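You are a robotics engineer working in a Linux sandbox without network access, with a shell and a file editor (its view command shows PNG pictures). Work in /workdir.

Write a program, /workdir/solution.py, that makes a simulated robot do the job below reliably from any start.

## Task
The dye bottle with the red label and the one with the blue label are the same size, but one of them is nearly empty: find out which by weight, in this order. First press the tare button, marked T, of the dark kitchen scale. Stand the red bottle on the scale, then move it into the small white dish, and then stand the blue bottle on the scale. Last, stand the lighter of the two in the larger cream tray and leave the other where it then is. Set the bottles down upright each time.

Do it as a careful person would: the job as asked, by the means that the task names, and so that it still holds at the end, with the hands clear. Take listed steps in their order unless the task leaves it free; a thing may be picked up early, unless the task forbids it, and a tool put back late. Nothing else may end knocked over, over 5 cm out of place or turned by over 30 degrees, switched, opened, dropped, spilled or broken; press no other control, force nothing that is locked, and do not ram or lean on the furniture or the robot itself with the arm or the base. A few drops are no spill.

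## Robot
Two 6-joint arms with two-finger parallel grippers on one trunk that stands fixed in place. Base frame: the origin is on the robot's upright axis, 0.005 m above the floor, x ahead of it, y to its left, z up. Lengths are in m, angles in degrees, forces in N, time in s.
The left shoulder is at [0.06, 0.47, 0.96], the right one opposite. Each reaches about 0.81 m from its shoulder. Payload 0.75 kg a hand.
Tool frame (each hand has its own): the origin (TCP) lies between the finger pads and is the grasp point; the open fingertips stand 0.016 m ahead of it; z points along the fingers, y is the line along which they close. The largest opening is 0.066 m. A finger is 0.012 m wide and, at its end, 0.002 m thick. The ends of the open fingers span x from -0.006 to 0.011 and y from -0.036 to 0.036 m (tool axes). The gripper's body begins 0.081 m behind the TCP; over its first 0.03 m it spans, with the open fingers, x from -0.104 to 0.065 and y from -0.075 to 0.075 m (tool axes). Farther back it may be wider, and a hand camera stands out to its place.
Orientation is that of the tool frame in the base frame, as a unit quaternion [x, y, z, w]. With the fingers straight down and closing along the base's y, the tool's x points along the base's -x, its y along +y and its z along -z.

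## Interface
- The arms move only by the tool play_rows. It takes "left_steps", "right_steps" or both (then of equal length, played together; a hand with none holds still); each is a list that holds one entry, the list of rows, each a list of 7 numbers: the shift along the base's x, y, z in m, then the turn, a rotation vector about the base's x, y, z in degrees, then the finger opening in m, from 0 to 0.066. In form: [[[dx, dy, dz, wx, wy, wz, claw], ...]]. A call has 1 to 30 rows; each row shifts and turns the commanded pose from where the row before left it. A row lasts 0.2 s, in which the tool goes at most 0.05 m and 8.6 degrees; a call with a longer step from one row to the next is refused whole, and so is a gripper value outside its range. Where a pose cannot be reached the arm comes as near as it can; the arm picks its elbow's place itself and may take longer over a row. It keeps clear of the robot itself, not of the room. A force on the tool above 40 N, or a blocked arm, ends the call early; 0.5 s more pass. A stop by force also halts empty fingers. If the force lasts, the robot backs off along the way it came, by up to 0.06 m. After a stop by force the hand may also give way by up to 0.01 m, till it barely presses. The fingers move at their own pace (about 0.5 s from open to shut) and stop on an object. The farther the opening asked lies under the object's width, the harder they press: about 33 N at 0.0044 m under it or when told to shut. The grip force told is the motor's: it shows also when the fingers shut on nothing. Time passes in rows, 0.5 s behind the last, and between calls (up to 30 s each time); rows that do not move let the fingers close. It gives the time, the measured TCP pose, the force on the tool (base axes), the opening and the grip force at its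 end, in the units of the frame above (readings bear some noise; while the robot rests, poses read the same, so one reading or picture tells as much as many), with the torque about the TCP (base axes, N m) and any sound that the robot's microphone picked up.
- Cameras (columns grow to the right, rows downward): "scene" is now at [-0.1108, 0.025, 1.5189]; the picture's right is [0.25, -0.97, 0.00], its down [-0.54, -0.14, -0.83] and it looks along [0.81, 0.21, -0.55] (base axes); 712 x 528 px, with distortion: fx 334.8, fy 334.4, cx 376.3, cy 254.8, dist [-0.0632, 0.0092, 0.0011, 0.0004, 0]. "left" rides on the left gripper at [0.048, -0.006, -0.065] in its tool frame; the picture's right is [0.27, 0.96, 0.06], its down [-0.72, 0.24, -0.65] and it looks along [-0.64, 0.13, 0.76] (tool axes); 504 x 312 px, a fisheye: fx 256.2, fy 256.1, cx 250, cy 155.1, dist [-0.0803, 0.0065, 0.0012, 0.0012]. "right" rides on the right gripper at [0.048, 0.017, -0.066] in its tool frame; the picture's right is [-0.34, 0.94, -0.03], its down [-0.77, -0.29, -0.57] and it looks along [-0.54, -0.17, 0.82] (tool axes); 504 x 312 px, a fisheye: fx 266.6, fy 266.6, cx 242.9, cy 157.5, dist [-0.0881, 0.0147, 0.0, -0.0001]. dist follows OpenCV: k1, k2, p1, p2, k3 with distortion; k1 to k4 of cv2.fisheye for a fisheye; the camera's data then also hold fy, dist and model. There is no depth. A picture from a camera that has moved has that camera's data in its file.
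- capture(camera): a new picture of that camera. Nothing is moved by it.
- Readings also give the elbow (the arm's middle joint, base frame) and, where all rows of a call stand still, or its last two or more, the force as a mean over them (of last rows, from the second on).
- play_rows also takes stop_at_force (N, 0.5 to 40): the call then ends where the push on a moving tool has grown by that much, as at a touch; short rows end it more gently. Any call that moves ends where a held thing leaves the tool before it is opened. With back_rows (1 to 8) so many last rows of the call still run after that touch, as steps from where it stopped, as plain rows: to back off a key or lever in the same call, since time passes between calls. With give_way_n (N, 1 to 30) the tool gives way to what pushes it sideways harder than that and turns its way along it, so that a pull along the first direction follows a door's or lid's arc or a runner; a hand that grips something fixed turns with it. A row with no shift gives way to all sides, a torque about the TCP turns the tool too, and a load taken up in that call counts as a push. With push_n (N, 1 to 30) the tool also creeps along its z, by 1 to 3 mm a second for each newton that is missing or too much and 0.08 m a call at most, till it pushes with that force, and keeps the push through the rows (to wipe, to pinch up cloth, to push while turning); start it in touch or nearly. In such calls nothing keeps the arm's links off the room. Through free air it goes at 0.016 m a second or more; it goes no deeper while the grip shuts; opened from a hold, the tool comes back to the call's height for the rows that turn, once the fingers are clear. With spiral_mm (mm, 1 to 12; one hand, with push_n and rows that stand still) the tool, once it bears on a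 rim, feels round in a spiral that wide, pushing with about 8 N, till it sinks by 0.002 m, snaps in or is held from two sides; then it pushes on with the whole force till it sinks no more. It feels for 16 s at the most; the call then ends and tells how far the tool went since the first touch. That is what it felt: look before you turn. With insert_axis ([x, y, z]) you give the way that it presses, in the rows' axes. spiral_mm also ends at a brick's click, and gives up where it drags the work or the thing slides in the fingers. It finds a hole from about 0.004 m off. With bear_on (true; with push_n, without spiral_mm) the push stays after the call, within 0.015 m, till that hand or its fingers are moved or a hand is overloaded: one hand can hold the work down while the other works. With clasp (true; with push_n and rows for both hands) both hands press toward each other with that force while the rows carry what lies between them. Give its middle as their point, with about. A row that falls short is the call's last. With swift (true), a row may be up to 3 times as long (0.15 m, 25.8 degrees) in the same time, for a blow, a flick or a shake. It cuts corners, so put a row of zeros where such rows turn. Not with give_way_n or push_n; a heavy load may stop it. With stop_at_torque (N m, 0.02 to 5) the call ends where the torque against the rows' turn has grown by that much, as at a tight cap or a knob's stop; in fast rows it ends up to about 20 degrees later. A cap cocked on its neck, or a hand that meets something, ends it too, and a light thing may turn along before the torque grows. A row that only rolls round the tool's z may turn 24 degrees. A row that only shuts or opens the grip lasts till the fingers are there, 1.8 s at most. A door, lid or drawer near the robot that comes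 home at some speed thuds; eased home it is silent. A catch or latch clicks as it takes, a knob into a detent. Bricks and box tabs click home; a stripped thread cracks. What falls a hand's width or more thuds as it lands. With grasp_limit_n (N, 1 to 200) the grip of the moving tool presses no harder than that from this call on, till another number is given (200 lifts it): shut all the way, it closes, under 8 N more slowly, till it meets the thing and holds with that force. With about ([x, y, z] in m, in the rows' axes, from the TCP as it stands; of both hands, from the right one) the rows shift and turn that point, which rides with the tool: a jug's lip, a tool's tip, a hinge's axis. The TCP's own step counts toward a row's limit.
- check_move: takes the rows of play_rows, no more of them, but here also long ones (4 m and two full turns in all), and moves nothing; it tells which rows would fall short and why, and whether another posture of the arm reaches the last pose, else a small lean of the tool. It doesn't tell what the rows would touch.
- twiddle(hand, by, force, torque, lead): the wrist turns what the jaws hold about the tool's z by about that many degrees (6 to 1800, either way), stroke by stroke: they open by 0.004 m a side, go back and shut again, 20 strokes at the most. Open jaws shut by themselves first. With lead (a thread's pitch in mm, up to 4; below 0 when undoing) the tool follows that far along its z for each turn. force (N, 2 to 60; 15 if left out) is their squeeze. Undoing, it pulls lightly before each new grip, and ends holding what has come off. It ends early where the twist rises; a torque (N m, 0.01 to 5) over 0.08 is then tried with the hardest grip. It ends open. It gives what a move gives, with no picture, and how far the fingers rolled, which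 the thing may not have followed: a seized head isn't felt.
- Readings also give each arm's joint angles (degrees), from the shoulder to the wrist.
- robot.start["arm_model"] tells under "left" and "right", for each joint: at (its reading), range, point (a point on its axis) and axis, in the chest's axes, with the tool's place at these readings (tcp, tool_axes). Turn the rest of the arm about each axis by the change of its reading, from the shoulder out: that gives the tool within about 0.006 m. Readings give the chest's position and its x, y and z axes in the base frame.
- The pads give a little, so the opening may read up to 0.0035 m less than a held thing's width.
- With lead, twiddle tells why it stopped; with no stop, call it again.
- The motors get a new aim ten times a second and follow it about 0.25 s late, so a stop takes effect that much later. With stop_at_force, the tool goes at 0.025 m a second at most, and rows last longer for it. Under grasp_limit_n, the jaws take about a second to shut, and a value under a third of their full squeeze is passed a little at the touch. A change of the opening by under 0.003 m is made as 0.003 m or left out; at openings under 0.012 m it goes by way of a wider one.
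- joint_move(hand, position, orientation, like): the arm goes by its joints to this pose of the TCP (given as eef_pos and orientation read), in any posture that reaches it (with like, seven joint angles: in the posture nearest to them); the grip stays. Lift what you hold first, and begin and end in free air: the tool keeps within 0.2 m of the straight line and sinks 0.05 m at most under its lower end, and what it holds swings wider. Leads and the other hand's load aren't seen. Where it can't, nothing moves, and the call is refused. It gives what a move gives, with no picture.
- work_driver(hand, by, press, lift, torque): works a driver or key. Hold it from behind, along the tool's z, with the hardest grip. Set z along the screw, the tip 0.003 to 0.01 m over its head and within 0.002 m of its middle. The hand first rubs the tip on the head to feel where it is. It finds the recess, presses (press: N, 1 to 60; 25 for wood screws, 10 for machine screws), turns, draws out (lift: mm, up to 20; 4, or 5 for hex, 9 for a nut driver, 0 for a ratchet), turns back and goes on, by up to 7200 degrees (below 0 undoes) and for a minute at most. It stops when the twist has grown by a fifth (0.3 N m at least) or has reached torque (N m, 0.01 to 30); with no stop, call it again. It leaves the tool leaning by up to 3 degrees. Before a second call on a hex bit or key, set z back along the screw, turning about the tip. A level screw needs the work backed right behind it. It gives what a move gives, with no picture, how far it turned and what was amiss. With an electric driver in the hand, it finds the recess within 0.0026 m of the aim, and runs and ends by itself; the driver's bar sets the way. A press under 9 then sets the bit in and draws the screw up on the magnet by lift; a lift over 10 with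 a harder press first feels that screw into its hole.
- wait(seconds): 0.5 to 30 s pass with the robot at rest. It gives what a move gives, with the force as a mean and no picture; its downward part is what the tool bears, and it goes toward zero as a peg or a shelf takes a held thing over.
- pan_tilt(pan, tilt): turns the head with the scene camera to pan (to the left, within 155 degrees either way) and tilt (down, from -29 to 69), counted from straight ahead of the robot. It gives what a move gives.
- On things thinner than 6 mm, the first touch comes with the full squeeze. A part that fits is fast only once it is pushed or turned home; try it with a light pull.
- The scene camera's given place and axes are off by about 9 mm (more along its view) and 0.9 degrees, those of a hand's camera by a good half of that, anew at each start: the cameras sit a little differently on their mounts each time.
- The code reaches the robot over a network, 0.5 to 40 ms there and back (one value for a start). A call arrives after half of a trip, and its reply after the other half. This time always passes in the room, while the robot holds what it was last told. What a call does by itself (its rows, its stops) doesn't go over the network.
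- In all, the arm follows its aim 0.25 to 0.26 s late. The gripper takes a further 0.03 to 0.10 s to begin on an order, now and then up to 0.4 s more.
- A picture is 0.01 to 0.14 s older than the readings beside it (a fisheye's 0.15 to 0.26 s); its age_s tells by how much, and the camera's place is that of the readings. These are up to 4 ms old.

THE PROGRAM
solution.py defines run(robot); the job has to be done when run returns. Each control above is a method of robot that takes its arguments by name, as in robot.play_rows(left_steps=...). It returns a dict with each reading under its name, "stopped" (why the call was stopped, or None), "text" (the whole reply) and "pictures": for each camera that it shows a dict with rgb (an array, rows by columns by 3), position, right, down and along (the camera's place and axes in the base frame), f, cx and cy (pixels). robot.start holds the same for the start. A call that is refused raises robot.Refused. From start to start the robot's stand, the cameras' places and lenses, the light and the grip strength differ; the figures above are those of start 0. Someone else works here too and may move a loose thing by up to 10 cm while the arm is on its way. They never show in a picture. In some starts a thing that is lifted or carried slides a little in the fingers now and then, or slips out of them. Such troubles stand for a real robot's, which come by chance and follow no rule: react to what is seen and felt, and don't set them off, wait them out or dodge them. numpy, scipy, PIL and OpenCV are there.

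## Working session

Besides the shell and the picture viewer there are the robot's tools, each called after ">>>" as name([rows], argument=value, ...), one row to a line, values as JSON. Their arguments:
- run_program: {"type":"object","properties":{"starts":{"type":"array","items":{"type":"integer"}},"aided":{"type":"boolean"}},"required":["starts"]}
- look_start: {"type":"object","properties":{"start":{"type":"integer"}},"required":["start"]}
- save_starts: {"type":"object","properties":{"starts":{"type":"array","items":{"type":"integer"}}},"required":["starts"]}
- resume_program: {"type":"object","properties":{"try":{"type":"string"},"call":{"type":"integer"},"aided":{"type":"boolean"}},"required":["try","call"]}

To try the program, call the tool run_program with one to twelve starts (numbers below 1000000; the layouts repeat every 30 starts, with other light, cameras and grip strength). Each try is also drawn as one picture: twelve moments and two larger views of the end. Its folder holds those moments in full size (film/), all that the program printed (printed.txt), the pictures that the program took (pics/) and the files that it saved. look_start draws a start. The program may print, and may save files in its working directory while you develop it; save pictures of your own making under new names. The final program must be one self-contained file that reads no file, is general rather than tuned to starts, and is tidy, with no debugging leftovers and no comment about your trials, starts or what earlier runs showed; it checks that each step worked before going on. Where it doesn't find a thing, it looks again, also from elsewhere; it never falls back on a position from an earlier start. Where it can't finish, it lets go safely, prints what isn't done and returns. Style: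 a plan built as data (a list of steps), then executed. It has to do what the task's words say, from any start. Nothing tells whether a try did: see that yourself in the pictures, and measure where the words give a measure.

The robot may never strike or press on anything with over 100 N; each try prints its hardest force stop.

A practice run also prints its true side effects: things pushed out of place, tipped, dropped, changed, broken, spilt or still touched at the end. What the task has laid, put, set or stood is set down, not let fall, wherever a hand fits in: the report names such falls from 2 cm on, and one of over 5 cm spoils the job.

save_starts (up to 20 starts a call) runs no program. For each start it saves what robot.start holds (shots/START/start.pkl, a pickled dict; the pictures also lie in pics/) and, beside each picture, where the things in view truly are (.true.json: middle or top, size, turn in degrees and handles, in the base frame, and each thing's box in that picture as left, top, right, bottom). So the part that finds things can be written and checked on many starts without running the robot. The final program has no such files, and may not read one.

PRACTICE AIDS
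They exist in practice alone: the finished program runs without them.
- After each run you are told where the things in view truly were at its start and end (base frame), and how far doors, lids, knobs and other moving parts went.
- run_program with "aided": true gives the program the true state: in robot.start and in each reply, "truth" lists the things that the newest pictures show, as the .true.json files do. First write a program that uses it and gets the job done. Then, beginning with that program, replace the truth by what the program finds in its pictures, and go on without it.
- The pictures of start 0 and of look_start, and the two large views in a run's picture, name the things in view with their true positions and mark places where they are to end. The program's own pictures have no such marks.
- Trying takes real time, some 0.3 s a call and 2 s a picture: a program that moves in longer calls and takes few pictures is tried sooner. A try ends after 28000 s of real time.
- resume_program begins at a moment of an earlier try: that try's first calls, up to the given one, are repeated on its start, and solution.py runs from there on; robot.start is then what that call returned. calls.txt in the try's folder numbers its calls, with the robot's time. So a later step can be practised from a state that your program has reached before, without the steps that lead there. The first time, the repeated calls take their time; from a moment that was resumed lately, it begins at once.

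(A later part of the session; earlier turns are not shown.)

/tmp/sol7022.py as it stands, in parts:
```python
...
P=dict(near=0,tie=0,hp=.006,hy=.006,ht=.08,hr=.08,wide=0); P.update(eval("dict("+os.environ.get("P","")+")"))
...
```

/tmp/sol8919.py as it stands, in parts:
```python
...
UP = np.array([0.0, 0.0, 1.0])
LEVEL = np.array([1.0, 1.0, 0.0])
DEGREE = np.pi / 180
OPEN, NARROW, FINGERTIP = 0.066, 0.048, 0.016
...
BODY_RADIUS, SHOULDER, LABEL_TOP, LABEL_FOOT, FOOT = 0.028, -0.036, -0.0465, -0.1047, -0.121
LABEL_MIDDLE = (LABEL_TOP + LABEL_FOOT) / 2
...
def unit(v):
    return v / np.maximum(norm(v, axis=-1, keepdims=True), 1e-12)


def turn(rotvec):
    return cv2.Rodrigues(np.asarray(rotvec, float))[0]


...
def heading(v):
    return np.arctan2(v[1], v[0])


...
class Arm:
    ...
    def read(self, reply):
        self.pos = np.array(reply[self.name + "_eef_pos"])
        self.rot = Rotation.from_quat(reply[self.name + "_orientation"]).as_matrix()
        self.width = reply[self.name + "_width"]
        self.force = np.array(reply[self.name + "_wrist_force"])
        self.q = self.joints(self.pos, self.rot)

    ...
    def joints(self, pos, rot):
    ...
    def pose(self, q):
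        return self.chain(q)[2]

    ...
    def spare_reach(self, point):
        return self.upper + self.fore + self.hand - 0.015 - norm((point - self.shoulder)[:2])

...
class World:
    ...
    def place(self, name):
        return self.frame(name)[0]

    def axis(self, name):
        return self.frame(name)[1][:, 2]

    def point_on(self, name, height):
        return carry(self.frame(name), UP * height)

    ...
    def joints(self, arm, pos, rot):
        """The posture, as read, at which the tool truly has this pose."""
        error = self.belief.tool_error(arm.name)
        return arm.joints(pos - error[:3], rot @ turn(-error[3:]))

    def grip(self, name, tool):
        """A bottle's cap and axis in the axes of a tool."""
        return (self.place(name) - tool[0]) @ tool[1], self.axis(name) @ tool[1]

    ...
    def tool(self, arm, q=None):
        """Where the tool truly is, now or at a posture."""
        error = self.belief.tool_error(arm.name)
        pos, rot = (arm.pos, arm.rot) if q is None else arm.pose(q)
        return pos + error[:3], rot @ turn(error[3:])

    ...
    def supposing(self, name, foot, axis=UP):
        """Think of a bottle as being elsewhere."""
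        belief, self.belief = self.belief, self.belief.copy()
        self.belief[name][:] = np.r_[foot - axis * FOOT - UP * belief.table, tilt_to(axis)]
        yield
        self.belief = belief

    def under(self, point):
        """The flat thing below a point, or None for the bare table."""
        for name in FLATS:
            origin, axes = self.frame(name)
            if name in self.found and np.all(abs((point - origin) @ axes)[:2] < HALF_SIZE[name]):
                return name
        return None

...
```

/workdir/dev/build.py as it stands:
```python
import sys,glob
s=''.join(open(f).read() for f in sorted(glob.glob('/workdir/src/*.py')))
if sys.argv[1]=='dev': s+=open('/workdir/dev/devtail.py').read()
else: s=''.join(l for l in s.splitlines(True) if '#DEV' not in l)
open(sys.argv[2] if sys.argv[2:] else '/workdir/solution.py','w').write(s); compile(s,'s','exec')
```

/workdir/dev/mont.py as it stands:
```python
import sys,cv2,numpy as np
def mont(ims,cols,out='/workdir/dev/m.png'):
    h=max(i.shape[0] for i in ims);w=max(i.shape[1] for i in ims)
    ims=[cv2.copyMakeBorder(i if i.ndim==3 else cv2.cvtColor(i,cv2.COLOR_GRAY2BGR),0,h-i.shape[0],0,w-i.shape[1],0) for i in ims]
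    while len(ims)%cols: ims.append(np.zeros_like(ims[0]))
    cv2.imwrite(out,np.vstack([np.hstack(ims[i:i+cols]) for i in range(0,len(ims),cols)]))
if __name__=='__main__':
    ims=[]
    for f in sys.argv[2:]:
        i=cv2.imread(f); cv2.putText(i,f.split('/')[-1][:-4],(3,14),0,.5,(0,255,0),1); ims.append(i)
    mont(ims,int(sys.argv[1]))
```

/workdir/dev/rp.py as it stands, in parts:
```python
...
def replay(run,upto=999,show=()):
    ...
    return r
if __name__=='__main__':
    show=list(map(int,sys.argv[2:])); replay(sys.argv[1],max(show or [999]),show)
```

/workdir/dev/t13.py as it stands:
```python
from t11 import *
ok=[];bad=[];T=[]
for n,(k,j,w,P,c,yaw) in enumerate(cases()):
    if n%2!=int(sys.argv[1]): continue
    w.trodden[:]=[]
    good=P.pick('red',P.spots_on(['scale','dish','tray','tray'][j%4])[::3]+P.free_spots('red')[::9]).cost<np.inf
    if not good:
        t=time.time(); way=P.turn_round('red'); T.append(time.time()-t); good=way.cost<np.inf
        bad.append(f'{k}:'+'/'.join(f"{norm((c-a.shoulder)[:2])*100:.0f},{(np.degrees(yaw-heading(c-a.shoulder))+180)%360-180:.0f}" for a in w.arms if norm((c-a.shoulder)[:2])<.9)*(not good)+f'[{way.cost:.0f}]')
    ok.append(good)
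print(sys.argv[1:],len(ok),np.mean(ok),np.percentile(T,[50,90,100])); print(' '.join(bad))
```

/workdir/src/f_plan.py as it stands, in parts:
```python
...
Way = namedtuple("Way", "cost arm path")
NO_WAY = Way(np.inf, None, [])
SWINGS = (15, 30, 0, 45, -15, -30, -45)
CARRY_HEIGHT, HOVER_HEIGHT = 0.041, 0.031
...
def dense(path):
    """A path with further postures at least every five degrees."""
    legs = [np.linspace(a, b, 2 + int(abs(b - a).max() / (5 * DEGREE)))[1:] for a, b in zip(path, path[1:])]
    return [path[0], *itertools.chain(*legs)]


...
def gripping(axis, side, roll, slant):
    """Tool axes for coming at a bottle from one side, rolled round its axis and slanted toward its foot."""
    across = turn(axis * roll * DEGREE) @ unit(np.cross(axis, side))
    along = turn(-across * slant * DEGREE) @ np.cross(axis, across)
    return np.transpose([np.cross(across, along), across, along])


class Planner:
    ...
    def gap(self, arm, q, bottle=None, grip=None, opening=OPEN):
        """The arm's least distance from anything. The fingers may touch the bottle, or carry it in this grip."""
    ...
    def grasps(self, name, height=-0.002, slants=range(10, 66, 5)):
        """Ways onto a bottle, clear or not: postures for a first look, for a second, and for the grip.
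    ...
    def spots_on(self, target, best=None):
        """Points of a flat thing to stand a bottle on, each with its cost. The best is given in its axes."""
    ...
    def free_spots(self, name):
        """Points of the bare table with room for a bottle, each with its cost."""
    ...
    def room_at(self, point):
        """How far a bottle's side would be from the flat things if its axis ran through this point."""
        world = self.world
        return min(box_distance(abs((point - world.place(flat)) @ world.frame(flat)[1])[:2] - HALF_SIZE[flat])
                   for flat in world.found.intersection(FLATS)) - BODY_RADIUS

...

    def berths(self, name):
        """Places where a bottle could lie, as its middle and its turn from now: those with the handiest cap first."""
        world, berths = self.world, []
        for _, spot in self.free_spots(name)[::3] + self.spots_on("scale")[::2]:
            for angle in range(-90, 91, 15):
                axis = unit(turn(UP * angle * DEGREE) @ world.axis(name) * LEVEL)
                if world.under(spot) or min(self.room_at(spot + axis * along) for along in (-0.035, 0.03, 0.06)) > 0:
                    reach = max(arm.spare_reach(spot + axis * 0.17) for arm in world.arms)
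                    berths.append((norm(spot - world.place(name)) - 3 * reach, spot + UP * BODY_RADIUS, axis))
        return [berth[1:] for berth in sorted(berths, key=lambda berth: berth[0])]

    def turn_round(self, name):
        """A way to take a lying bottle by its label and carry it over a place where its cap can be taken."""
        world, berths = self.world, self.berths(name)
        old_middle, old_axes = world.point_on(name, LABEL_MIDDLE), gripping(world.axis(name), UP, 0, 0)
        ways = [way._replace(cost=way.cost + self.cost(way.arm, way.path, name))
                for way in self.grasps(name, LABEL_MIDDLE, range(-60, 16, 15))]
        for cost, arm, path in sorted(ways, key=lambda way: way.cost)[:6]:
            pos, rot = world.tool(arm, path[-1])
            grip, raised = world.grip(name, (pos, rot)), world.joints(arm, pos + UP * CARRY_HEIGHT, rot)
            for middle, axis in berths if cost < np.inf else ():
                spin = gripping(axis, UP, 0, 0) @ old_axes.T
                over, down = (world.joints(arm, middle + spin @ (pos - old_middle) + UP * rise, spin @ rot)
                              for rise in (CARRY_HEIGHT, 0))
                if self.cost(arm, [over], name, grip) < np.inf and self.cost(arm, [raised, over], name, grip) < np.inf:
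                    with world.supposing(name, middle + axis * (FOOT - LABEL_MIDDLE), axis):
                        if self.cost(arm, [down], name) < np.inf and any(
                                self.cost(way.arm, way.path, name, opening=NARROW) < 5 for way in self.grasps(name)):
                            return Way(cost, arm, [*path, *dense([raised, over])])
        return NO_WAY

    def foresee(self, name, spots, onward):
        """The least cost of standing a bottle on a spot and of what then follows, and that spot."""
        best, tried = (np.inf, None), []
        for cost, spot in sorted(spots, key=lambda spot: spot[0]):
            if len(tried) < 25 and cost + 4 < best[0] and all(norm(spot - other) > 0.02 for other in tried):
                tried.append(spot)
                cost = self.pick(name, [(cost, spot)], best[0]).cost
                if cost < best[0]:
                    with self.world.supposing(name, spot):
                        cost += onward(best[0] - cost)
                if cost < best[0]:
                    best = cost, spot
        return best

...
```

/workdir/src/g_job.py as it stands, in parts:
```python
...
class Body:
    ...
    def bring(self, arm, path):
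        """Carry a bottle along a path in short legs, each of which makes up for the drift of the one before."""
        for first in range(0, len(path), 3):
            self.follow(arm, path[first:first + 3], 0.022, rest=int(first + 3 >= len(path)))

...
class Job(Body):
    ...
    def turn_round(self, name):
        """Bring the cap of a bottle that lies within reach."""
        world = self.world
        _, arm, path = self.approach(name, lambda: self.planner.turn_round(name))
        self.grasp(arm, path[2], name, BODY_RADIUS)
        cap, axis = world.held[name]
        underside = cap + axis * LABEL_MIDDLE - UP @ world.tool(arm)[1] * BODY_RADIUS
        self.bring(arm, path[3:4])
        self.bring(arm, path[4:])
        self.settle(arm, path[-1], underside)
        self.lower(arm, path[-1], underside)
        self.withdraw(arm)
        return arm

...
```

View /workdir/runs/024_start207/film.png

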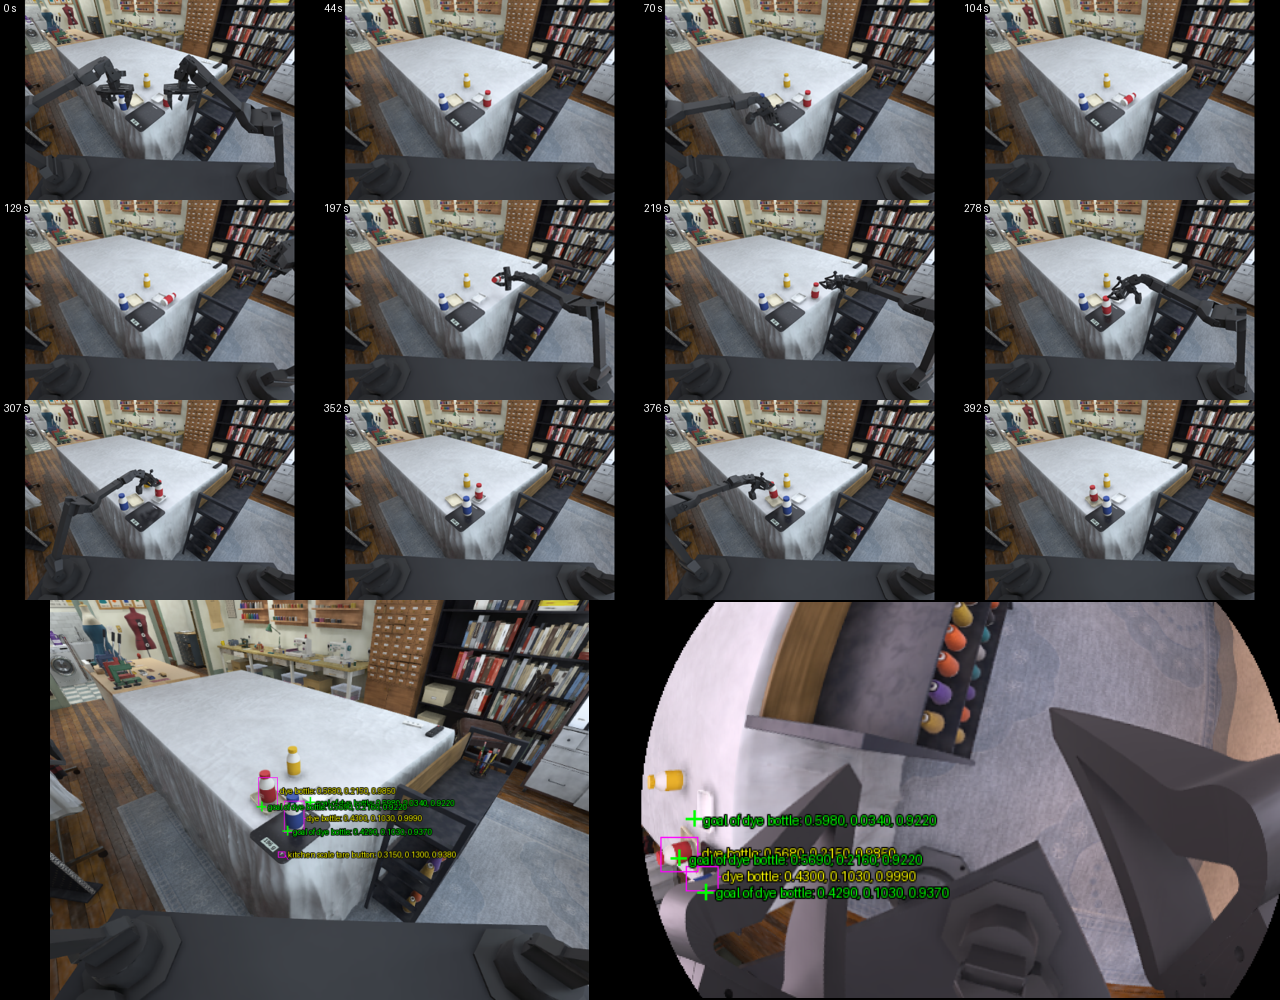

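>>> resume_program(try="019_start67", call=128, aided=true)

```text
start 67: the program ran to its end; ended at 317 s after 50 calls; force stops 0; side effects: red dye tipped; red dye was dropped, not set down; picture: runs/025_start67/film.png
truly, at the start (base frame, m): kitchen scale tare button middle [0.366, -0.145, 0.923], slid to -0.0 (shut 0.0, open 0.002); dye bottle middle [0.398, -0.394, 0.967], turned 111.0 degrees; kitchen scale pan top [0.429, -0.244, 0.922], turned -175.0 degrees; gem dish top [0.511, -0.409, 0.907], turned 105.0 degrees; dye bottle middle [0.575, -0.15, 0.967], turned 78.0 degrees; finished work tray top [0.607, -0.262, 0.907], turned 91.0 degrees; dye bottle cap middle [0.398, -0.394, 1.025], turned 111.0 degrees; gem dish middle [0.511, -0.409, 0.913], turned 105.0 degrees; kitchen scale middle [0.428, -0.226, 0.913], turned -175.0 degrees; dye bottle cap middle [0.686, -0.438, 1.025], turned 93.0 degrees
truly, at the end (base frame, m): kitchen scale tare button middle [0.366, -0.145, 0.923], slid to -0.0 (shut 0.0, open 0.002); dye bottle middle [0.646, -0.387, 0.932], turned -72.0 degrees; kitchen scale pan top [0.429, -0.244, 0.922], turned -175.0 degrees; gem dish top [0.511, -0.409, 0.907], turned 105.0 degrees; dye bottle middle [0.432, -0.244, 0.985], turned 78.0 degrees; finished work tray top [0.607, -0.257, 0.907], turned 94.0 degrees; dye bottle cap middle [0.432, -0.244, 1.043], turned 78.0 degrees; gem dish middle [0.511, -0.409, 0.913], turned 105.0 degrees
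truly, parts that move: kitchen scale tare button slides from 0 (shut) to 2 (open) mm: -0 at the start, -0 to 2 on the way, -0 at the end
Trouble with 'have both bottles upright and the scale empty': there is no clear way to the red bottle.
Trouble with 'have both bottles upright and the scale empty': there is no clear way to the red bottle.
Trouble with 'have both bottles upright and the scale empty': there is no clear way to the red bottle.
Trouble with 'have both bottles upright and the scale empty': there is no clear way to the red bottle.
Trouble with 'have both bottles upright and the scale empty': there is no clear way to the red bottle.
Not done: have both bottles upright and the scale empty; press the tare button; stand the red bottle on the scale and read its weight; move the red bottle into the dish; stand the blue bottle on the scale and read its weight; stand the lighter bottle in the tray; clear the hands and check the outcome.
```

```bash
cd /workdir; export OMP_NUM_THREADS=1; cat > dev/t14.py <<'E'
exec(open('/workdir/dev/rp.py').read().split("if __name__")[0])
import collections
job=replay(sys.argv[1],int(sys.argv[2]),[int(sys.argv[2])]); w=job.world; P=job.planner
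print(w.place('red'),w.axis('red'),w.place('yellow'),[round(norm((w.point_on('red',LABEL_MIDDLE)-a.shoulder)[:2]),3) for a in w.arms])
for (arm,sl,sw),way in zip(itertools.product(w.arms,range(-60,61,15),SWINGS),P.grasps('red',LABEL_MIDDLE,range(-60,61,15))):
    if all(map(arm.allows,way.path)): print(arm.name,sl,sw,[round(P.gap(arm,q,'red')*1000) for q in way.path],end='; ')
print(len(P.berths('red')),P.turn_round('red').cost)
E
python3 dev/t14.py 025_start67 2 | tail -5 | cut -c1-1500
```

```text
 look 0s scene  S T[16,7,3] D[13,6,3] R B[10,6,2] Y 
1 look 173s right  no-scale T[4,6,4] D[2,6,4] R[2,7,5]t90/90 Y[5,5,4] [3, 0, 0, 0, 0, -5]
2 look 190s right  S[1,2,2] T[2,3,2] no-dish R[1,3,4]t90/90 B[0,2,2] [2, 3, 2, 1, 1, -5]
[ 0.7 -0.4  0.9] [ 1.   0.3 -0. ] [ 0.7 -0.4  1. ] [np.float64(1.031), np.float64(0.575)]
right -60 15 [43, 7, -27]; right -60 30 [43, 7, -25]; right -60 45 [44, 8, -38]; right -45 15 [42, 27, 7]; right -45 30 [43, 29, 4]; right -45 0 [42, 26, 8]; right -45 45 [47, 32, -1]; right -45 -30 [49, 38, 4]; right -45 -45 [20, 10, -13]; right -30 15 [31, 22, 6]; right -30 30 [32, 12, -7]; right -30 45 [34, 17, -11]; right -30 -30 [51, 35, 18]; right -30 -45 [21, -2, -4]; right -15 -45 [39, 20, -22]; 328 inf
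```

View /workdir/dev/m.png

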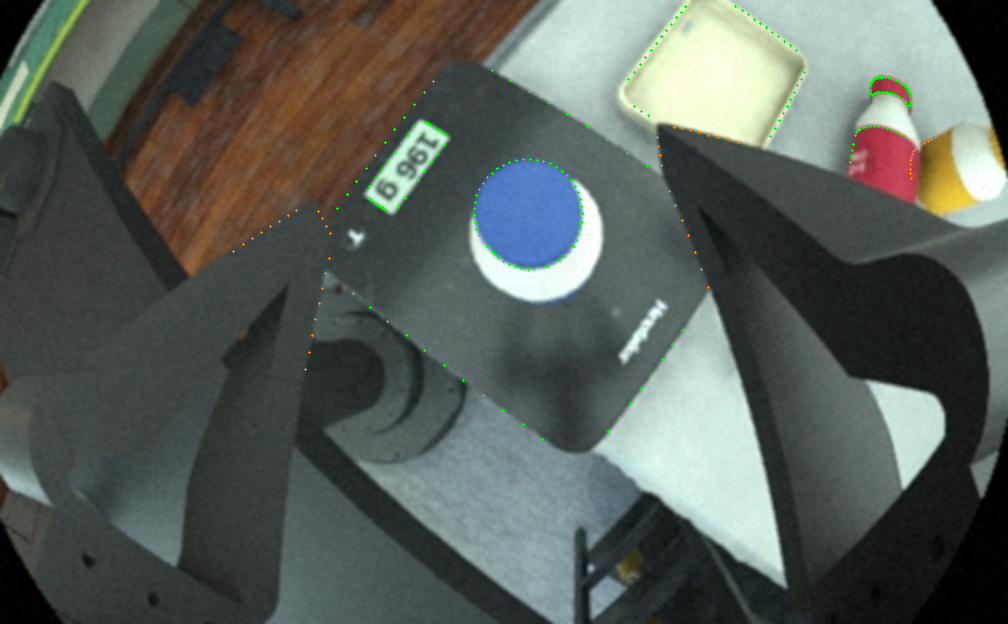

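```bash
cd /workdir; python3 - <<'E'
s=open('src/f_plan.py').read()
a=s.index('    def berths('); b=s.index('    def foresee(')
s=s[:a]+'''    def berths(self, name):
        """Other poses for a bottle that lies, as its middle and its axis: those with the handiest cap first."""
        world, berths = self.world, []
        spots = self.free_spots(name)[::3] + self.spots_on("scale")[::2]
        for (_, spot), angle in itertools.product(spots, range(-90, 91, 15)):
            axis = unit(turn(UP * angle * DEGREE) @ world.axis(name) * LEVEL)
            if world.under(spot) or min(self.room_at(spot + axis * along) for along in (-0.035, 0.03, 0.06)) > 0:
                reach = max(arm.spare_reach(spot + axis * 0.17) for arm in world.arms)
                berths.append((norm(spot - world.place(name)) - 3 * reach, spot + UP * BODY_RADIUS, axis))
        return [berth[1:] for berth in sorted(berths, key=lambda berth: berth[0])]

    def lay(self, arm, q, name, middle, axis):
        """A path that takes a lying bottle from the grip to above a berth; empty unless that frees its cap."""
        world = self.world
        pos, rot = world.tool(arm, q)
        spin = gripping(axis, UP, 0, 0) @ gripping(world.axis(name), UP, 0, 0).T
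        end = middle + spin @ (pos - world.point_on(name, LABEL_MIDDLE))
        raised = world.joints(arm, pos + UP * CARRY_HEIGHT + unit((end - pos) * LEVEL) * 0.02, rot)
        over, down = (world.joints(arm, end + UP * rise, spin @ rot) for rise in (CARRY_HEIGHT, 0))
        if all(self.cost(arm, path, name, world.grip(name, (pos, rot))) < np.inf for path in ([over], [raised, over])):
            with world.supposing(name, middle + axis * (FOOT - LABEL_MIDDLE), axis):
                onward = (self.cost(way.arm, way.path, name, opening=NARROW) for way in self.grasps(name))
                if self.cost(arm, [down], name) < np.inf and any(cost < 5 for cost in onward):
                    return dense([raised, over])
        return []

    def turn_round(self, name):
        """A way to take a lying bottle near its foot and to carry it to above a berth."""
        berths = self.berths(name)
        ways = [way._replace(cost=way.cost + self.cost(way.arm, way.path, name))
                for way in self.grasps(name, FOOT + 0.028, range(-60, 16, 15))]
        for cost, arm, path in sorted(ways, key=lambda way: way.cost)[:6]:
            for berth in berths if cost < np.inf else ():
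                if onward := self.lay(arm, path[-1], name, *berth):
                    return Way(cost, arm, path + onward)
        return NO_WAY

'''+s[b:]
open('src/f_plan.py','w').write(s)
E
python3 dev/build.py dev; cd dev; export OMP_NUM_THREADS=1; (timeout 270 python3 t13.py 0 | head -1 & timeout 270 python3 t13.py 1 | head -1; wait); cd ..;  python3 dev/t14.py 025_start67 2 | tail -1 | rev | cut -c1-30 | rev
```

```text
['0'] 112 0.9017857142857143 [0.3 0.7 2.6]
['1'] 111 0.918918918918919 [0.3 1.  4.2]bash: rev: command not found
bash: rev: command not found
```

>>> resume_program(try="019_start67", call=128, aided=true)

```text
start 67: the program ran to its end; ended at 336 s after 53 calls; force stops 0; side effects: red dye tipped; red dye was dropped, not set down; picture: runs/026_start67/film.png
truly, at the start (base frame, m): kitchen scale tare button middle [0.366, -0.145, 0.923], slid to -0.0 (shut 0.0, open 0.002); dye bottle middle [0.398, -0.394, 0.967], turned 111.0 degrees; kitchen scale pan top [0.429, -0.244, 0.922], turned -175.0 degrees; gem dish top [0.511, -0.409, 0.907], turned 105.0 degrees; dye bottle middle [0.575, -0.15, 0.967], turned 78.0 degrees; finished work tray top [0.607, -0.262, 0.907], turned 91.0 degrees; dye bottle cap middle [0.398, -0.394, 1.025], turned 111.0 degrees; gem dish middle [0.511, -0.409, 0.913], turned 105.0 degrees; kitchen scale middle [0.428, -0.226, 0.913], turned -175.0 degrees; dye bottle cap middle [0.686, -0.438, 1.025], turned 93.0 degrees
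truly, at the end (base frame, m): kitchen scale tare button middle [0.366, -0.145, 0.923], slid to -0.0 (shut 0.0, open 0.002); dye bottle middle [0.646, -0.387, 0.932], turned -72.0 degrees; kitchen scale pan top [0.429, -0.244, 0.922], turned -175.0 degrees; gem dish top [0.511, -0.409, 0.907], turned 105.0 degrees; dye bottle middle [0.432, -0.244, 0.985], turned 78.0 degrees; finished work tray top [0.607, -0.257, 0.907], turned 94.0 degrees; dye bottle cap middle [0.432, -0.244, 1.043], turned 78.0 degrees; gem dish middle [0.511, -0.409, 0.913], turned 105.0 degrees
truly, parts that move: kitchen scale tare button slides from 0 (shut) to 2 (open) mm: -0 at the start, -0 to -0 on the way, -0 at the end
Trouble with 'have both bottles upright and the scale empty': there is no clear way to the red bottle.
Trouble with 'have both bottles upright and the scale empty': there is no clear way to the red bottle.
Trouble with 'have both bottles upright and the scale empty': there is no clear way to the red bottle.
Trouble with 'have both bottles upright and the scale empty': there is no clear way to the red bottle.
Trouble with 'have both bottles upright and the scale empty': there is no clear way to the red bottle.
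Not done: have both bottles upright and the scale empty; press the tare button; stand the red bottle on the scale and read its weight; move the red bottle into the dish; stand the blue bottle on the scale and read its weight; stand the lighter bottle in the tray; clear the hands and check the outcome.
```

```bash
cd /workdir; grep -av "^   go\|new place" runs/026_start67/out.txt | cut -c1-130 | head -52
```

```text
STEP find the things
 look 0s scene  S T[17,8,1] D[14,6,1] R B[11,6,1] Y 
 look 173s right  no-scale T[5,7,2] D[2,6,2] R[2,7,3]t90/90 Y[5,5,2] [3, 0, 1, 0, 0, -5]
 look 190s right  S[2,2,2] T[3,3,2] no-dish B[0,2,2] [1, 4, 1, 1, 1, -5]
STEP have both bottles upright and the scale empty
 look 190s scene  S[1,3,1] T[3,4,1] D[1,3,1] B[0,2,1] 
 look 195s scene  S T[3,4,1] D[1,3,1] R B[0,3,1] Y 
 look 204s right  no-scale T[2,3,1] D[1,3,1] R[1,2,2]t91/90 [2, 2, 0, 1, 0, -5]
TROUBLE there is no clear way to the red bottle
 look 211s scene  S T[17,7,1] D[14,6,1] R B Y 
 look 218s right  S[2,0,0] T[4,1,0] no-dish B[1,0,0] [2, 2, 0, 0, 1, -5]
 look 223s scene  S T[3,1,0] D[1,0,0] R B[1,0,0] Y 
 look 231s right  no-scale T[1,1,1] D[0,1,1] R[0,0,0]t91/90 [2, 1, -1, 1, 0, -5]
TROUBLE there is no clear way to the red bottle
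 look 239s scene  S T[17,8,1] D[15,6,1] R B Y 
 look 246s right  S[2,0,2] T[4,1,2] no-dish B[1,0,2] [2, 2, 0, 1, 1, -5]
 look 250s scene  S T[3,1,1] D[3,0,1] R B[1,0,1] Y 
 look 259s right  no-scale T[2,2,2] D[2,2,2] R[1,1,1]t91/90 [2, 0, 0, 1, 1, -4]
TROUBLE there is no clear way to the red bottle
 look 268s scene  S T[17,8,1] D[14,6,1] R B[11,6,1] Y 
 look 274s right  S[2,0,2] T[4,1,2] no-dish B[1,0,2] [2, 2, 0, 1, 1, -5]
 look 279s scene  S T[4,1,1] D[2,-1,1] R B[1,0,1] Y 
 look 287s right  no-scale T[2,1,0] D[1,0,0] [2, 1, 1, 0, 1, -5]
 look 290s right  no-scale T[0,0,0] D[-1,0,0] R[0,-1,0]t91/90 Y[0,-1,0] [3, 1, 1, 0, 0, -4]
TROUBLE there is no clear way to the red bottle
 look 297s scene  S T[17,8,1] D[14,6,1] R B[11,6,1] Y 
 look 304s right  S[2,1,1] T[4,2,1] no-dish B[0,1,1] [2, 1, 0, 1, 1, -5]
 look 308s scene  S T[4,2,1] D[2,1,1] R B[0,1,1] Y 
 look 317s right  no-scale T[2,2,2] D[1,1,2] R[1,0,1]t91/90 [2, 1, 0, 1, 0, -5]
TROUBLE there is no clear way to the red bottle
 look 325s scene  S T[18,8,1] D[15,6,1] R B[11,6,1] Y 
 look 332s right  S[2,0,0] T[5,2,0] no-dish B[1,1,0] [2, 2, 0, 0, 1, -5]
```

```bash
cd /workdir; export OMP_NUM_THREADS=1; cat > dev/t14.py <<'E'
exec(open('/workdir/dev/rp.py').read().split("if __name__")[0])
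import collections
job=replay(sys.argv[1],int(sys.argv[2]),[int(sys.argv[2])]); w=job.world; P=job.planner
print(w.place('red')*1000,w.axis('red')*100,w.place('yellow')*1000,[round(norm((w.point_on('red',LABEL_MIDDLE)-a.shoulder)[:2]),3) for a in w.arms])
for h in (LABEL_MIDDLE,FOOT+.028,FOOT+.015):
  print(h,end=': ')
  for (arm,sl,sw),way in zip(itertools.product(w.arms,range(-60,61,15),SWINGS),P.grasps('red',h,range(-60,61,15))):
    if all(map(arm.allows,way.path)):
        g=min(round(P.gap(arm,q,'red')*1000) for q in way.path)
        print(sl,sw,g,sum(bool(P.lay(arm,way.path[-1],'red',*b)) for b in P.berths('red')) if g>0 else '',end='; ')
  print()
n=0
for m,a in P.berths('red'):
    with w.supposing('red',m+a*(FOOT-LABEL_MIDDLE),a):
        c=min(P.cost(way.arm, way.path, 'red', opening=NARROW) for way in P.grasps('red'))
        if c<99 and not w.under(m): print((m[:2]*1000).round(),round(heading(a)*57),round(c),end='; ')
print(len(P.berths('red')),P.turn_round('red').cost)
E
python3 dev/t14.py 026_start67 5 | tail -5 | cut -c1-1500
```

```text
[ 701.5 -367.   933.6] [95.2 30.6 -1. ] [ 688.5 -436.6 1026.2] [np.float64(1.032), np.float64(0.575)]
-0.0756: -60 15 -27 ; -60 30 -25 ; -60 45 -41 ; -45 15 6 0; -45 30 4 0; -45 0 7 0; -45 45 -1 ; -45 -30 4 0; -45 -45 -12 ; -30 15 5 0; -30 30 -8 ; -30 45 -12 ; -30 -30 17 0; -30 -45 -2 ; -15 -45 -21 ; 
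-0.093: -60 15 -27 ; -60 30 -25 ; -60 45 -40 ; -45 15 7 0; -45 30 4 0; -45 0 8 0; -45 45 -1 ; -45 -30 4 0; -45 -45 -57 ; -30 15 17 0; -30 30 5 0; -30 45 4 0; -30 -30 26 0; -30 -45 -6 ; -15 -45 -7 ; 
-0.106: -60 15 -17 ; -60 30 -14 ; -60 45 -40 ; -45 15 7 0; -45 30 5 0; -45 0 8 0; -45 45 1 0; -45 -30 5 0; -45 -45 -86 ; -30 15 27 0; -30 30 17 0; -30 45 6 0; -30 -30 26 0; -30 -45 -17 ; -15 30 -7 ; -15 -45 -3 ; 
[ 613. -429.] 107 0; [ 628. -429.] 107 0; [ 643. -429.] 107 0; [ 658. -429.] 107 0; [ 673. -444.] 107 0; [ 613. -429.] 92 0; [ 673. -399.] 107 0; [ 598. -384.] -72 6; [ 628. -429.] 92 0; [ 688. -414.] 107 0; [ 643. -429.] 92 0; [ 703. -399.] 107 0; [ 658. -429.] 92 0; [ 613. -429.] -72 0; [ 613. -429.] 77 0; [ 673. -444.] 92 0; [ 628. -429.] -72 1; [ 673. -399.] 92 0; [ 628. -429.] 77 0; [ 643. -429.] -72 2; [ 688. -414.] 92 0; [ 643. -429.] 77 0; [ 658. -429.] -72 1; [ 613. -429.] -57 5; [ 703. -399.] 92 0; [ 658. -429.] 77 0; [ 613. -429.] 63 0; [ 628. -429.] -57 7; [ 673. -444.] 77 0; [ 688. -414.] -72 4; [ 628. -429.] 63 0; [ 673. -444.] -72 0; [ 673. -399.] 77 0; [ 643. -429.] -57 7; [ 703. -399.] -72 9; [ 643. -429.] 63 1; [ 688. -414.] 77 1; [ 658. -429.] -57 4; [ 673. -444.] -57 4; [ 688. -414.] -57 4; [ 703. -399.] -57 8; 337 inf
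```

```bash
cd /workdir; export OMP_NUM_THREADS=1; cat > dev/t15.py <<'E'
exec(open('/workdir/dev/rp.py').read().split("if __name")[0])
import collections
job=replay(sys.argv[1],int(sys.argv[2]),[int(sys.argv[2])]); w=job.world; P=job.planner
name='red'
ways=sorted([(way.cost+P.cost(way.arm,way.path,name),k,way) for k,way in enumerate(P.grasps(name,FOOT+.028,range(-60,16,15)))])[:3]
for c,k,(_,arm,path) in ways:
  print('\ngrasp',c,path[-1]/DEGREE)
  pos,rot=w.tool(arm,path[-1]); g=w.grip(name,(pos,rot))
  for _,spot in P.free_spots(name):
    if not(.55<spot[0]<.63 and spot[1]<-.37): continue
    for ang in (45,60,75,-75,-90):
      axis=unit(turn(UP*ang*DEGREE)@w.axis(name)*LEVEL); middle=spot+UP*.028
      if min(P.room_at(spot + axis * along) for along in (-0.035, 0.03, 0.06))<0: continue
      spin = gripping(axis, UP, 0, 0) @ gripping(w.axis(name), UP, 0, 0).T
      end = middle + spin @ (pos - w.point_on(name, LABEL_MIDDLE))
      raised = w.joints(arm, pos + UP * CARRY_HEIGHT + unit((end - pos) * LEVEL) * 0.02, rot)
      over, down = (w.joints(arm, end + UP * rise, spin @ rot) for rise in (CARRY_HEIGHT, 0))
      if not all(map(arm.allows,(raised,over,down))): continue
      G=[round(P.gap(arm,q,name,g)*1000) for q in dense([raised,over])]
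      with w.supposing(name, middle + axis * (FOOT - LABEL_MIDDLE), axis): print((spot[:2]*1000).round().astype(int).tolist(),ang,G[0],min(G),G[-1],round(P.gap(arm,down,name)*1000),end='; ')
E
python3 dev/t15.py 026_start67 5 | tail -6 | cut -c1-900
```

```text
grasp 3.3640943097145017 [  18.5   34.5   80.3  -48.7   42.6 -153.4]
[598, -414] 75 -10 -58 24 -27; [598, -399] 60 -6 -52 30 -27; [598, -399] 75 -9 -58 27 -27; [613, -429] 45 -11 -46 15 -13; [613, -429] 60 -12 -53 16 -12; [613, -429] 75 -12 -58 9 9; [613, -414] 45 -11 -45 21 5; [613, -414] 60 -12 -53 14 3; [613, -414] 75 -12 -58 9 9; [613, -399] 45 -10 -44 21 5; [613, -399] 60 -12 -52 16 5; [613, -399] 75 -12 -57 13 5; [613, -384] 45 -3 -44 25 5; [628, -429] 45 -13 -47 1 5; [628, -429] 60 -13 -53 2 2; [628, -429] 75 -14 -58 -5 -5; [628, -414] 45 -13 -48 6 6; [628, -414] 60 -13 -52 -1 -1; [628, -414] 75 -14 -58 -6 -6; [628, -399] 45 -13 -48 6 6; [628, -399] 60 -14 -51 1 1; [628, -399] 75 -13 -57 0 -6; [628, -384] 45 -12 -52 12 12; 
grasp 4.528424279571221 [ -0.7  37.6  70.5  29.7  51.5 156.6]
[598, -414] -75 13 -45 9 2; [598, -414] -90 15 -45 23 15; [598, -399] 60 -6 -6 -6 -10; [598, -399] -75 21 -41 5 22; [598, -399] -90 23 -43 19 26; [598, -384] -75 25 -37 4 18; [598, -384] -90 26 -38 17 33; [613, -429] 45 -12 -12 15 13; [613, -429] -75 -6 -37 4 29; [613, -429] -90 -9 -39 14 21; [613, -414] 45 -11 -11 9 9; [613, -414] -75 13 -36 -5 36; [613, -414] -90 21 -36 9 31; [613, -399] 45 -10 -10 2 -1; [613, -399] -75 26 -34 -10 36; [613, -399] -90 26 -35 4 36; [613, -384] 45 -2 -6 -6 -9; [613, -384] -75 26 -34 -10 32; [613, -384] -90 26 -35 2 36; [628, -429] 45 -13 -13 1 0; [628, -429] -75 -14 -34 -9 21; [628, -429] -90 -12 -35 0 10; [628, -414] 45 -13 -13 -2 -4; [628, -414] -75 1 -33 -17 32; [628, -414] -90 6 -35 -5 22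; [628, -399] 45 -14 -14 -12 -12; [628, -399] -75 23 -34 -24 38; [628, -399] -90 20 -35 -10 35; [628, -384] 45 -7 -17 -17 -22; [628, -384] -75 24 -34 -25 38; [628, -3
grasp 10.202987970154552 [  4.4  30.1  88.2  25.5  20.3 151. ]
[598, -414] 75 -10 -10 -1 -4; [598, -414] -75 11 -62 9 5; [598, -414] -90 13 -62 23 5; [598, -399] 60 -5 -5 9 8; [598, -399] 75 -8 -9 -4 -13; [598, -399] -75 21 -61 5 5; [598, -399] -90 23 -61 19 5; [598, -384] -75 25 -61 4 5; [598, -384] -90 26 -61 17 5; [613, -429] 45 -12 -12 15 17; [613, -429] 60 -12 -12 8 8; [613, -429] 75 -12 -20 -5 -5; [613, -429] -75 -8 -62 4 6; [613, -429] -90 -10 -62 14 5; [613, -414] 45 -11 -11 13 13; [613, -414] 60 -12 -12 1 1; [613, -414] 75 -12 -22 -14 -14; [613, -414] -75 10 -60 -5 6; [613, -414] -90 16 -60 9 5; [613, -399] 45 -10 -10 11 11; [613, -399] 60 -12 -12 -5 -5; [613, -399] 75 -13 -26 -19 -25; [613, -399] -75 26 -60 -10 6; [613, -399] -90 26 -60 4 5; [613, -384] 45 0 0 7 7; [613, -384] -75 26 -60 -10 6; [613, -384] -90 26 -59 2 5; [628, -429] 45 -13 -14 1 4; [628, -429] 60 -13 -14 -6 -6; [628, -429] -75 -14 -61 -9 5; [628, -429] -90 -12 -61 0 5; [6
```

```bash
cd /workdir; export OMP_NUM_THREADS=1; python3 - <<'E'
import sys; sys.path.insert(0,'dev'); from sub import sub
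s=open('src/f_plan.py').read()
a=s.index('    def lay('); b=s.index('    def turn_round(')
s=s[:a]+'''    def lay(self, arm, q, name, berth, rise):
        """A path that takes a lying bottle from the grip to above a berth; empty unless that frees its cap."""
        world, (middle, axis) = self.world, berth
        pos, rot = tool = world.tool(arm, q)
        spin = gripping(axis, UP, 0, 0) @ gripping(world.axis(name), UP, 0, 0).T
        end = middle + spin @ (pos - world.point_on(name, LABEL_MIDDLE))
        up = [world.joints(arm, pos + UP * height, rot) for height in np.linspace(0.015, rise, 3)]
        down = [world.joints(arm, end + UP * height, spin @ rot) for height in np.linspace(rise, HOVER_HEIGHT, 3)]
        if all(self.cost(arm, path, name, world.grip(name, tool)) < np.inf for path in (down, [up[-1], down[0]])):
            with world.supposing(name, middle + axis * (FOOT - LABEL_MIDDLE), axis):
                onward = (self.cost(way.arm, way.path, name, opening=NARROW) < 5 for way in self.grasps(name))
                if self.cost(arm, [world.joints(arm, end, spin @ rot)], name) < np.inf and any(onward):
                    return up[:-1] + dense(up[-1:] + down)
        return []

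'''+s[b:]
open('src/f_plan.py','w').write(s)
sub('f_plan.py','''            for berth in berths if cost < np.inf else ():
                if onward := self.lay(arm, path[-1], name, *berth):''','''            for rise, berth in itertools.product((CARRY_HEIGHT, 0.15), berths) if cost < np.inf else ():
                if onward := self.lay(arm, path[-1], name, berth, rise):''')
sub('g_job.py','''        self.bring(arm, path[3:4])
        self.bring(arm, path[4:])
''','''        self.bring(arm, path[3:])
''')
E
python3 dev/build.py dev; cd dev;  (timeout 270 python3 t13.py 0 | head -1 & timeout 270 python3 t13.py 1 | head -1; wait); cd ..;  python3 dev/t14.py 026_start67 5 | tail -4 | awk '{print substr($0,length($0)-200)}'
```

```text
['0'] 112 0.8928571428571429 [0.4 1.3 3.4]
['1'] 111 0.918918918918919 [0.4 1.5 4.3]
4 look 195s scene  S T[3,4,1] D[1,3,1] R B[0,3,1] Y 
5 look 204s right  no-scale T[2,3,1] D[1,3,1] R[1,2,2]t91/90 [2, 2, 0, 1, 0, -5]
[ 701.5 -367.   933.6] [95.2 30.6 -1. ] [ 688.5 -436.6 1026.2] [np.float64(1.032), np.float64(0.575)]
-0.0756: -60 15 -27 ; -60 30 -25 ; -60 45 -41 ; Traceback (most recent call last):
  File "/workdir/dev/t14.py", line 10, in <module>
    print(sl,sw,g,sum(bool(P.lay(arm,way.path[-1],'red',*b)) for b in P.berths('red')) if g>0 else '',end='; ')
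                  ~~~^^^^^^^^^^^^^^^^^^^^^^^^^^^^^^^^^^^^^^^^^^^^^^^^^^^^^^^^^^^^^^^^^
  File "/workdir/dev/t14.py", line 10, in <genexpr>
    print(sl,sw,g,sum(bool(P.lay(arm,way.path[-1],'red',*b)) for b in P.berths('red')) if g>0 else '',end='; ')
                           ~~~~~^^^^^^^^^^^^^^^^^^^^^^^^^^^
  File "/tmp/sol9397.py", line 1244, in lay
    world, (middle, axis) = self.world, berth
           ^^^^^^^^^^^^^^
ValueError: too many values to unpack (expected 2)
```

```bash
cd /workdir; export OMP_NUM_THREADS=1; cat > dev/t14.py <<'E'
exec(open('/workdir/dev/rp.py').read().split("if __name__")[0])
job=replay(sys.argv[1],int(sys.argv[2]),[int(sys.argv[2])]); w=job.world; P=job.planner
t=time.time(); way=P.turn_round('red'); print(way.cost,time.time()-t)
for q in way.path[:6]+way.path[6::4]+way.path[-1:]: print(q/DEGREE,way.arm.pose(q)[0]*1000)
E
python3 dev/t14.py 026_start67 5 | sed -n '/^5 look/,$p'
```

```text
5 look 204s right  no-scale T[2,3,1] D[1,3,1] R[1,2,2]t91/90 [2, 2, 0, 1, 0, -5]
4.528424279571221 2.508211374282837
[ -3.1  30.8  66.4  27.1  62.2 160.3] [ 590.7 -418.1 1017.4]
[ -1.9  33.9  69.   28.3  56.6 158.5] [ 599.8 -409.   979.5]
[ -0.7  37.6  70.5  29.7  51.5 156.6] [ 608.8 -399.8  941.7]
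[ -0.7  36.7  68.9  28.8  53.6 158. ] [ 608.8 -399.8  956.7]
[ -0.7  36.1  67.4  28.1  55.5 159.3] [ 608.8 -399.8  969.7]
[ -0.7  35.5  65.8  27.4  57.5 160.5] [ 608.8 -399.8  982.7]
[ -1.7  37.6  62.1  28.   61.8 156. ] [ 611.1 -403.7  982.1]
[ -5.5  46.2  47.6  30.6  79.3 138. ] [ 613.2 -423.3  981.1]
[ -9.4  54.7  33.   33.2  96.7 120.1] [ 603.3 -449.6  981.6]
[ -9.4  54.7  35.   33.1  95.1 119. ] [ 603.3 -449.6  971.6]
```

>>> resume_program(try="019_start67", call=128, aided=true)

```text
start 67: the program ran to its end; ended at 908 s after 228 calls; force stops 4, the hardest at 43 N; side effects: none; picture: runs/027_start67/film.png
truly, at the start (base frame, m): kitchen scale tare button middle [0.366, -0.145, 0.923], slid to -0.0 (shut 0.0, open 0.002); dye bottle middle [0.398, -0.394, 0.967], turned 111.0 degrees; kitchen scale pan top [0.429, -0.244, 0.922], turned -175.0 degrees; gem dish top [0.511, -0.409, 0.907], turned 105.0 degrees; dye bottle middle [0.575, -0.15, 0.967], turned 78.0 degrees; finished work tray top [0.607, -0.262, 0.907], turned 91.0 degrees; dye bottle cap middle [0.398, -0.394, 1.025], turned 111.0 degrees; gem dish middle [0.511, -0.409, 0.913], turned 105.0 degrees; kitchen scale middle [0.428, -0.226, 0.913], turned -175.0 degrees; dye bottle cap middle [0.686, -0.438, 1.025], turned 93.0 degrees
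truly, at the end (base frame, m): kitchen scale tare button middle [0.366, -0.145, 0.923], slid to -0.0 (shut 0.0, open 0.002); dye bottle middle [0.629, -0.373, 0.967], turned -118.0 degrees; kitchen scale pan top [0.429, -0.244, 0.922], turned -175.0 degrees; gem dish top [0.511, -0.409, 0.907], turned 105.0 degrees; dye bottle middle [0.435, -0.245, 0.985], turned 80.0 degrees; finished work tray top [0.607, -0.257, 0.907], turned 94.0 degrees; gem dish middle [0.511, -0.409, 0.913], turned 105.0 degrees; dye bottle cap middle [0.435, -0.245, 1.043], turned 80.0 degrees
truly, parts that move: kitchen scale tare button slides from 0 (shut) to 2 (open) mm: -0 at the start, -0 to -0 on the way, -0 at the end
Trouble with 'have both bottles upright and the scale empty': the bottle slipped out of the fingers.
Trouble with 'have both bottles upright and the scale empty': the right arm was stopped: stopped in row 8 (right hand): the force on the tool passed its limit at 40 N (the readings are from after the stop); the commanded pose is now the measured one.
Trouble with 'have both bottles upright and the scale empty': the right arm was stopped: stopped in row 8 (right hand): the force on the tool passed its limit at 40 N (the readings are from after the stop); the commanded pose is now the measured one.
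Trouble with 'have both bottles upright and the scale empty': the right arm was stopped: stopped in row 8 (right hand): the force on the tool passed its limit at 42 N (the readings are from after the stop); the commanded pose is now the measured one.
Trouble with 'have both bottles upright and the scale empty': the right arm was stopped: stopped in row 8 (right hand): the force on the tool passed its limit at 43 N (the readings are from after the stop); the commanded pose is now the measured one.
Not done: have both bottles upright and the scale empty; press the tare button; stand the red bottle on the scale and read its weight; move the red bottle into the dish; stand the blue bottle on the scale and read its weight; stand the lighter bottle in the tray; clear the hands and check the outcome.
```

```bash
cd /workdir; grep -av "^   go\|new place" runs/027_start67/out.txt | cut -c1-130 | head -56
```

```text
STEP find the things
 look 0s scene  S T[17,8,1] D[14,6,1] R B[11,6,1] Y 
 look 173s right  no-scale T[4,8,2] D[2,6,2] R[2,7,3]t90/90 Y[5,6,2] [3, 0, 0, 0, 0, -5]
 look 190s right  S[1,3,2] T[3,3,2] no-dish R[1,3,3]t90/90 B[0,2,1] [1, 4, 1, 1, 1, -5]
STEP have both bottles upright and the scale empty
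  way red right 4.0 [ -9.4  55.3  33.9  32.9  95.7 119.3] pitch 56.0
 look 197s right  T[1,2,2] D[0,2,2] R[0,0,2]t90/90 [3, 3, 1, 1, 1, -5]
  way red right 3.8 [ -9.5  54.6  35.4  32.9  95.1 118.6] pitch 56.0
 look 200s right  T[1,1,2] D[0,2,2] R[0,0,2]t90/90 [3, 3, 1, 0, 0, -4]
 look 207s shut  R[-1,2,3]t90/91 
   lower 30.4 2.7 [2,0]
   lower 27.1 0.6 [2,-1]
   lower 20.8 -2.2 [0,0]
   lower 18.4 1.6 [0,0]
   lower 15.6 1.2 [1,0]
   lower 8.7 -2.9 [-1,1]
   lower 6.5 1.7 [0,-1]
   lower 1.6 -0.8 [1,-1]
   lower -1.3 1.1 [0,0]
   lower -1.3 4.0 [0,0]
 look 224s scene  S[0,1,1] T[2,2,1] D[0,1,1] R[3,-1,0]t91/90 B[-1,1,1] Y[3,0,1] 
  way red right 13.9 [ 21.5  51.8  48.6 -36.7  69.2 157. ] pitch 53.0
 look 232s right  D[1,1,2] R[1,0,2]t90/90 Y[2,0,2] [3, 0, -3, 1, 0, -5]
  way red right 12.5 [ 22.6  53.5  44.6 -38.2  73.7 156.7] pitch 51.0
 look 235s right  D[1,2,2] R[1,1,2]t90/90 Y[2,1,2] [3, -1, -3, 1, -1, -5]
 look 240s shut  R[0,3,2]t90/90 
TROUBLE the bottle slipped out of the fingers
 look 249s scene  S T[16,9,0] D[12,8,0] R B[9,7,0] 
 look 256s right  S[1,0,1] T[3,1,1] no-dish B[0,0,2] [1, 2, -1, 1, 1, -5]
 look 260s scene  S T[2,1,1] D[0,0,1] R B[0,0,1] 
  way red right 12.2 [ 21.6  57.4  38.4 -37.2  72.9 151.3] pitch 51.0
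 look 267s right  R[1,1,4]t90/90 [1, 0, -2, 0, 0, -5]
  way red right 11.1 [ 22.1  57.   37.9 -36.8  74.  150.8] pitch 52.0
 look 269s right  R[0,2,4]t90/90 [1, 0, -2, 1, 0, -5]
 look 277s shut  R[-1,2,3]t90/90 
 look 293s right  R[-4,5,1]t1/1 [1, 1, -1, 0, 0, -5]
 look 293s scene  S[0,1,3] T[2,3,3] D[0,1,3] B[0,1,3] 
  put red () seen 2.6 miss 40 [2.3 0.8 3.9] [ 55.3   0.1 -15. ]
 look 298s right  R[-5,6,0] Y[-3,7,2] [1, 1, 0, 0, 0, -5]
 look 298s scene  S[-2,3,2] T[-1,4,2] D[-3,3,2] R[-3,4,2] B[-3,3,2] 
  put red () seen 2.1 miss 7 [2.6 0.6 4.3] [ 55.3  -0.  -15. ]
   lower 26.0 1.0 [-1,0]
   lower 22.1 0.1 [-1,0]
   lower 17.7 -0.4 [0,-1]
   lower 13.2 -0.5 [1,1]
   lower 10.0 0.8 [0,1]
   lower 6.3 0.3 [0,2]
   lower 1.3 -1.0 [0,-1]
   lower -0.4 2.3 [0,0]
   lower -0.5 3.9 [0,0]
 look 310s scene  S[-2,3,2] T[-1,4,2] D[-3,3,2] R[-3,4,1] B[-3,3,2] 
  way blue right 16.8 [ 23.7  -0.4 111.9  50.6  24.  123.2] pitch 35.0
 look 357s right  S[-2,2,2] T[-2,4,2] R[-2,3,1] B[-3,2,1] [0, 4, 0, 1, 0, -5]
  way blue right 16.6 [ 23.   -0.6 111.8  49.6  24.3 123.7] pitch 35.0
 look 388s right  S[-2,2,1] T[-2,4,1] B[-3,2,1] [1, 4, 0, 1, 0, -5]
 look 422s shut  B[-4,3,1]t0/1 
```

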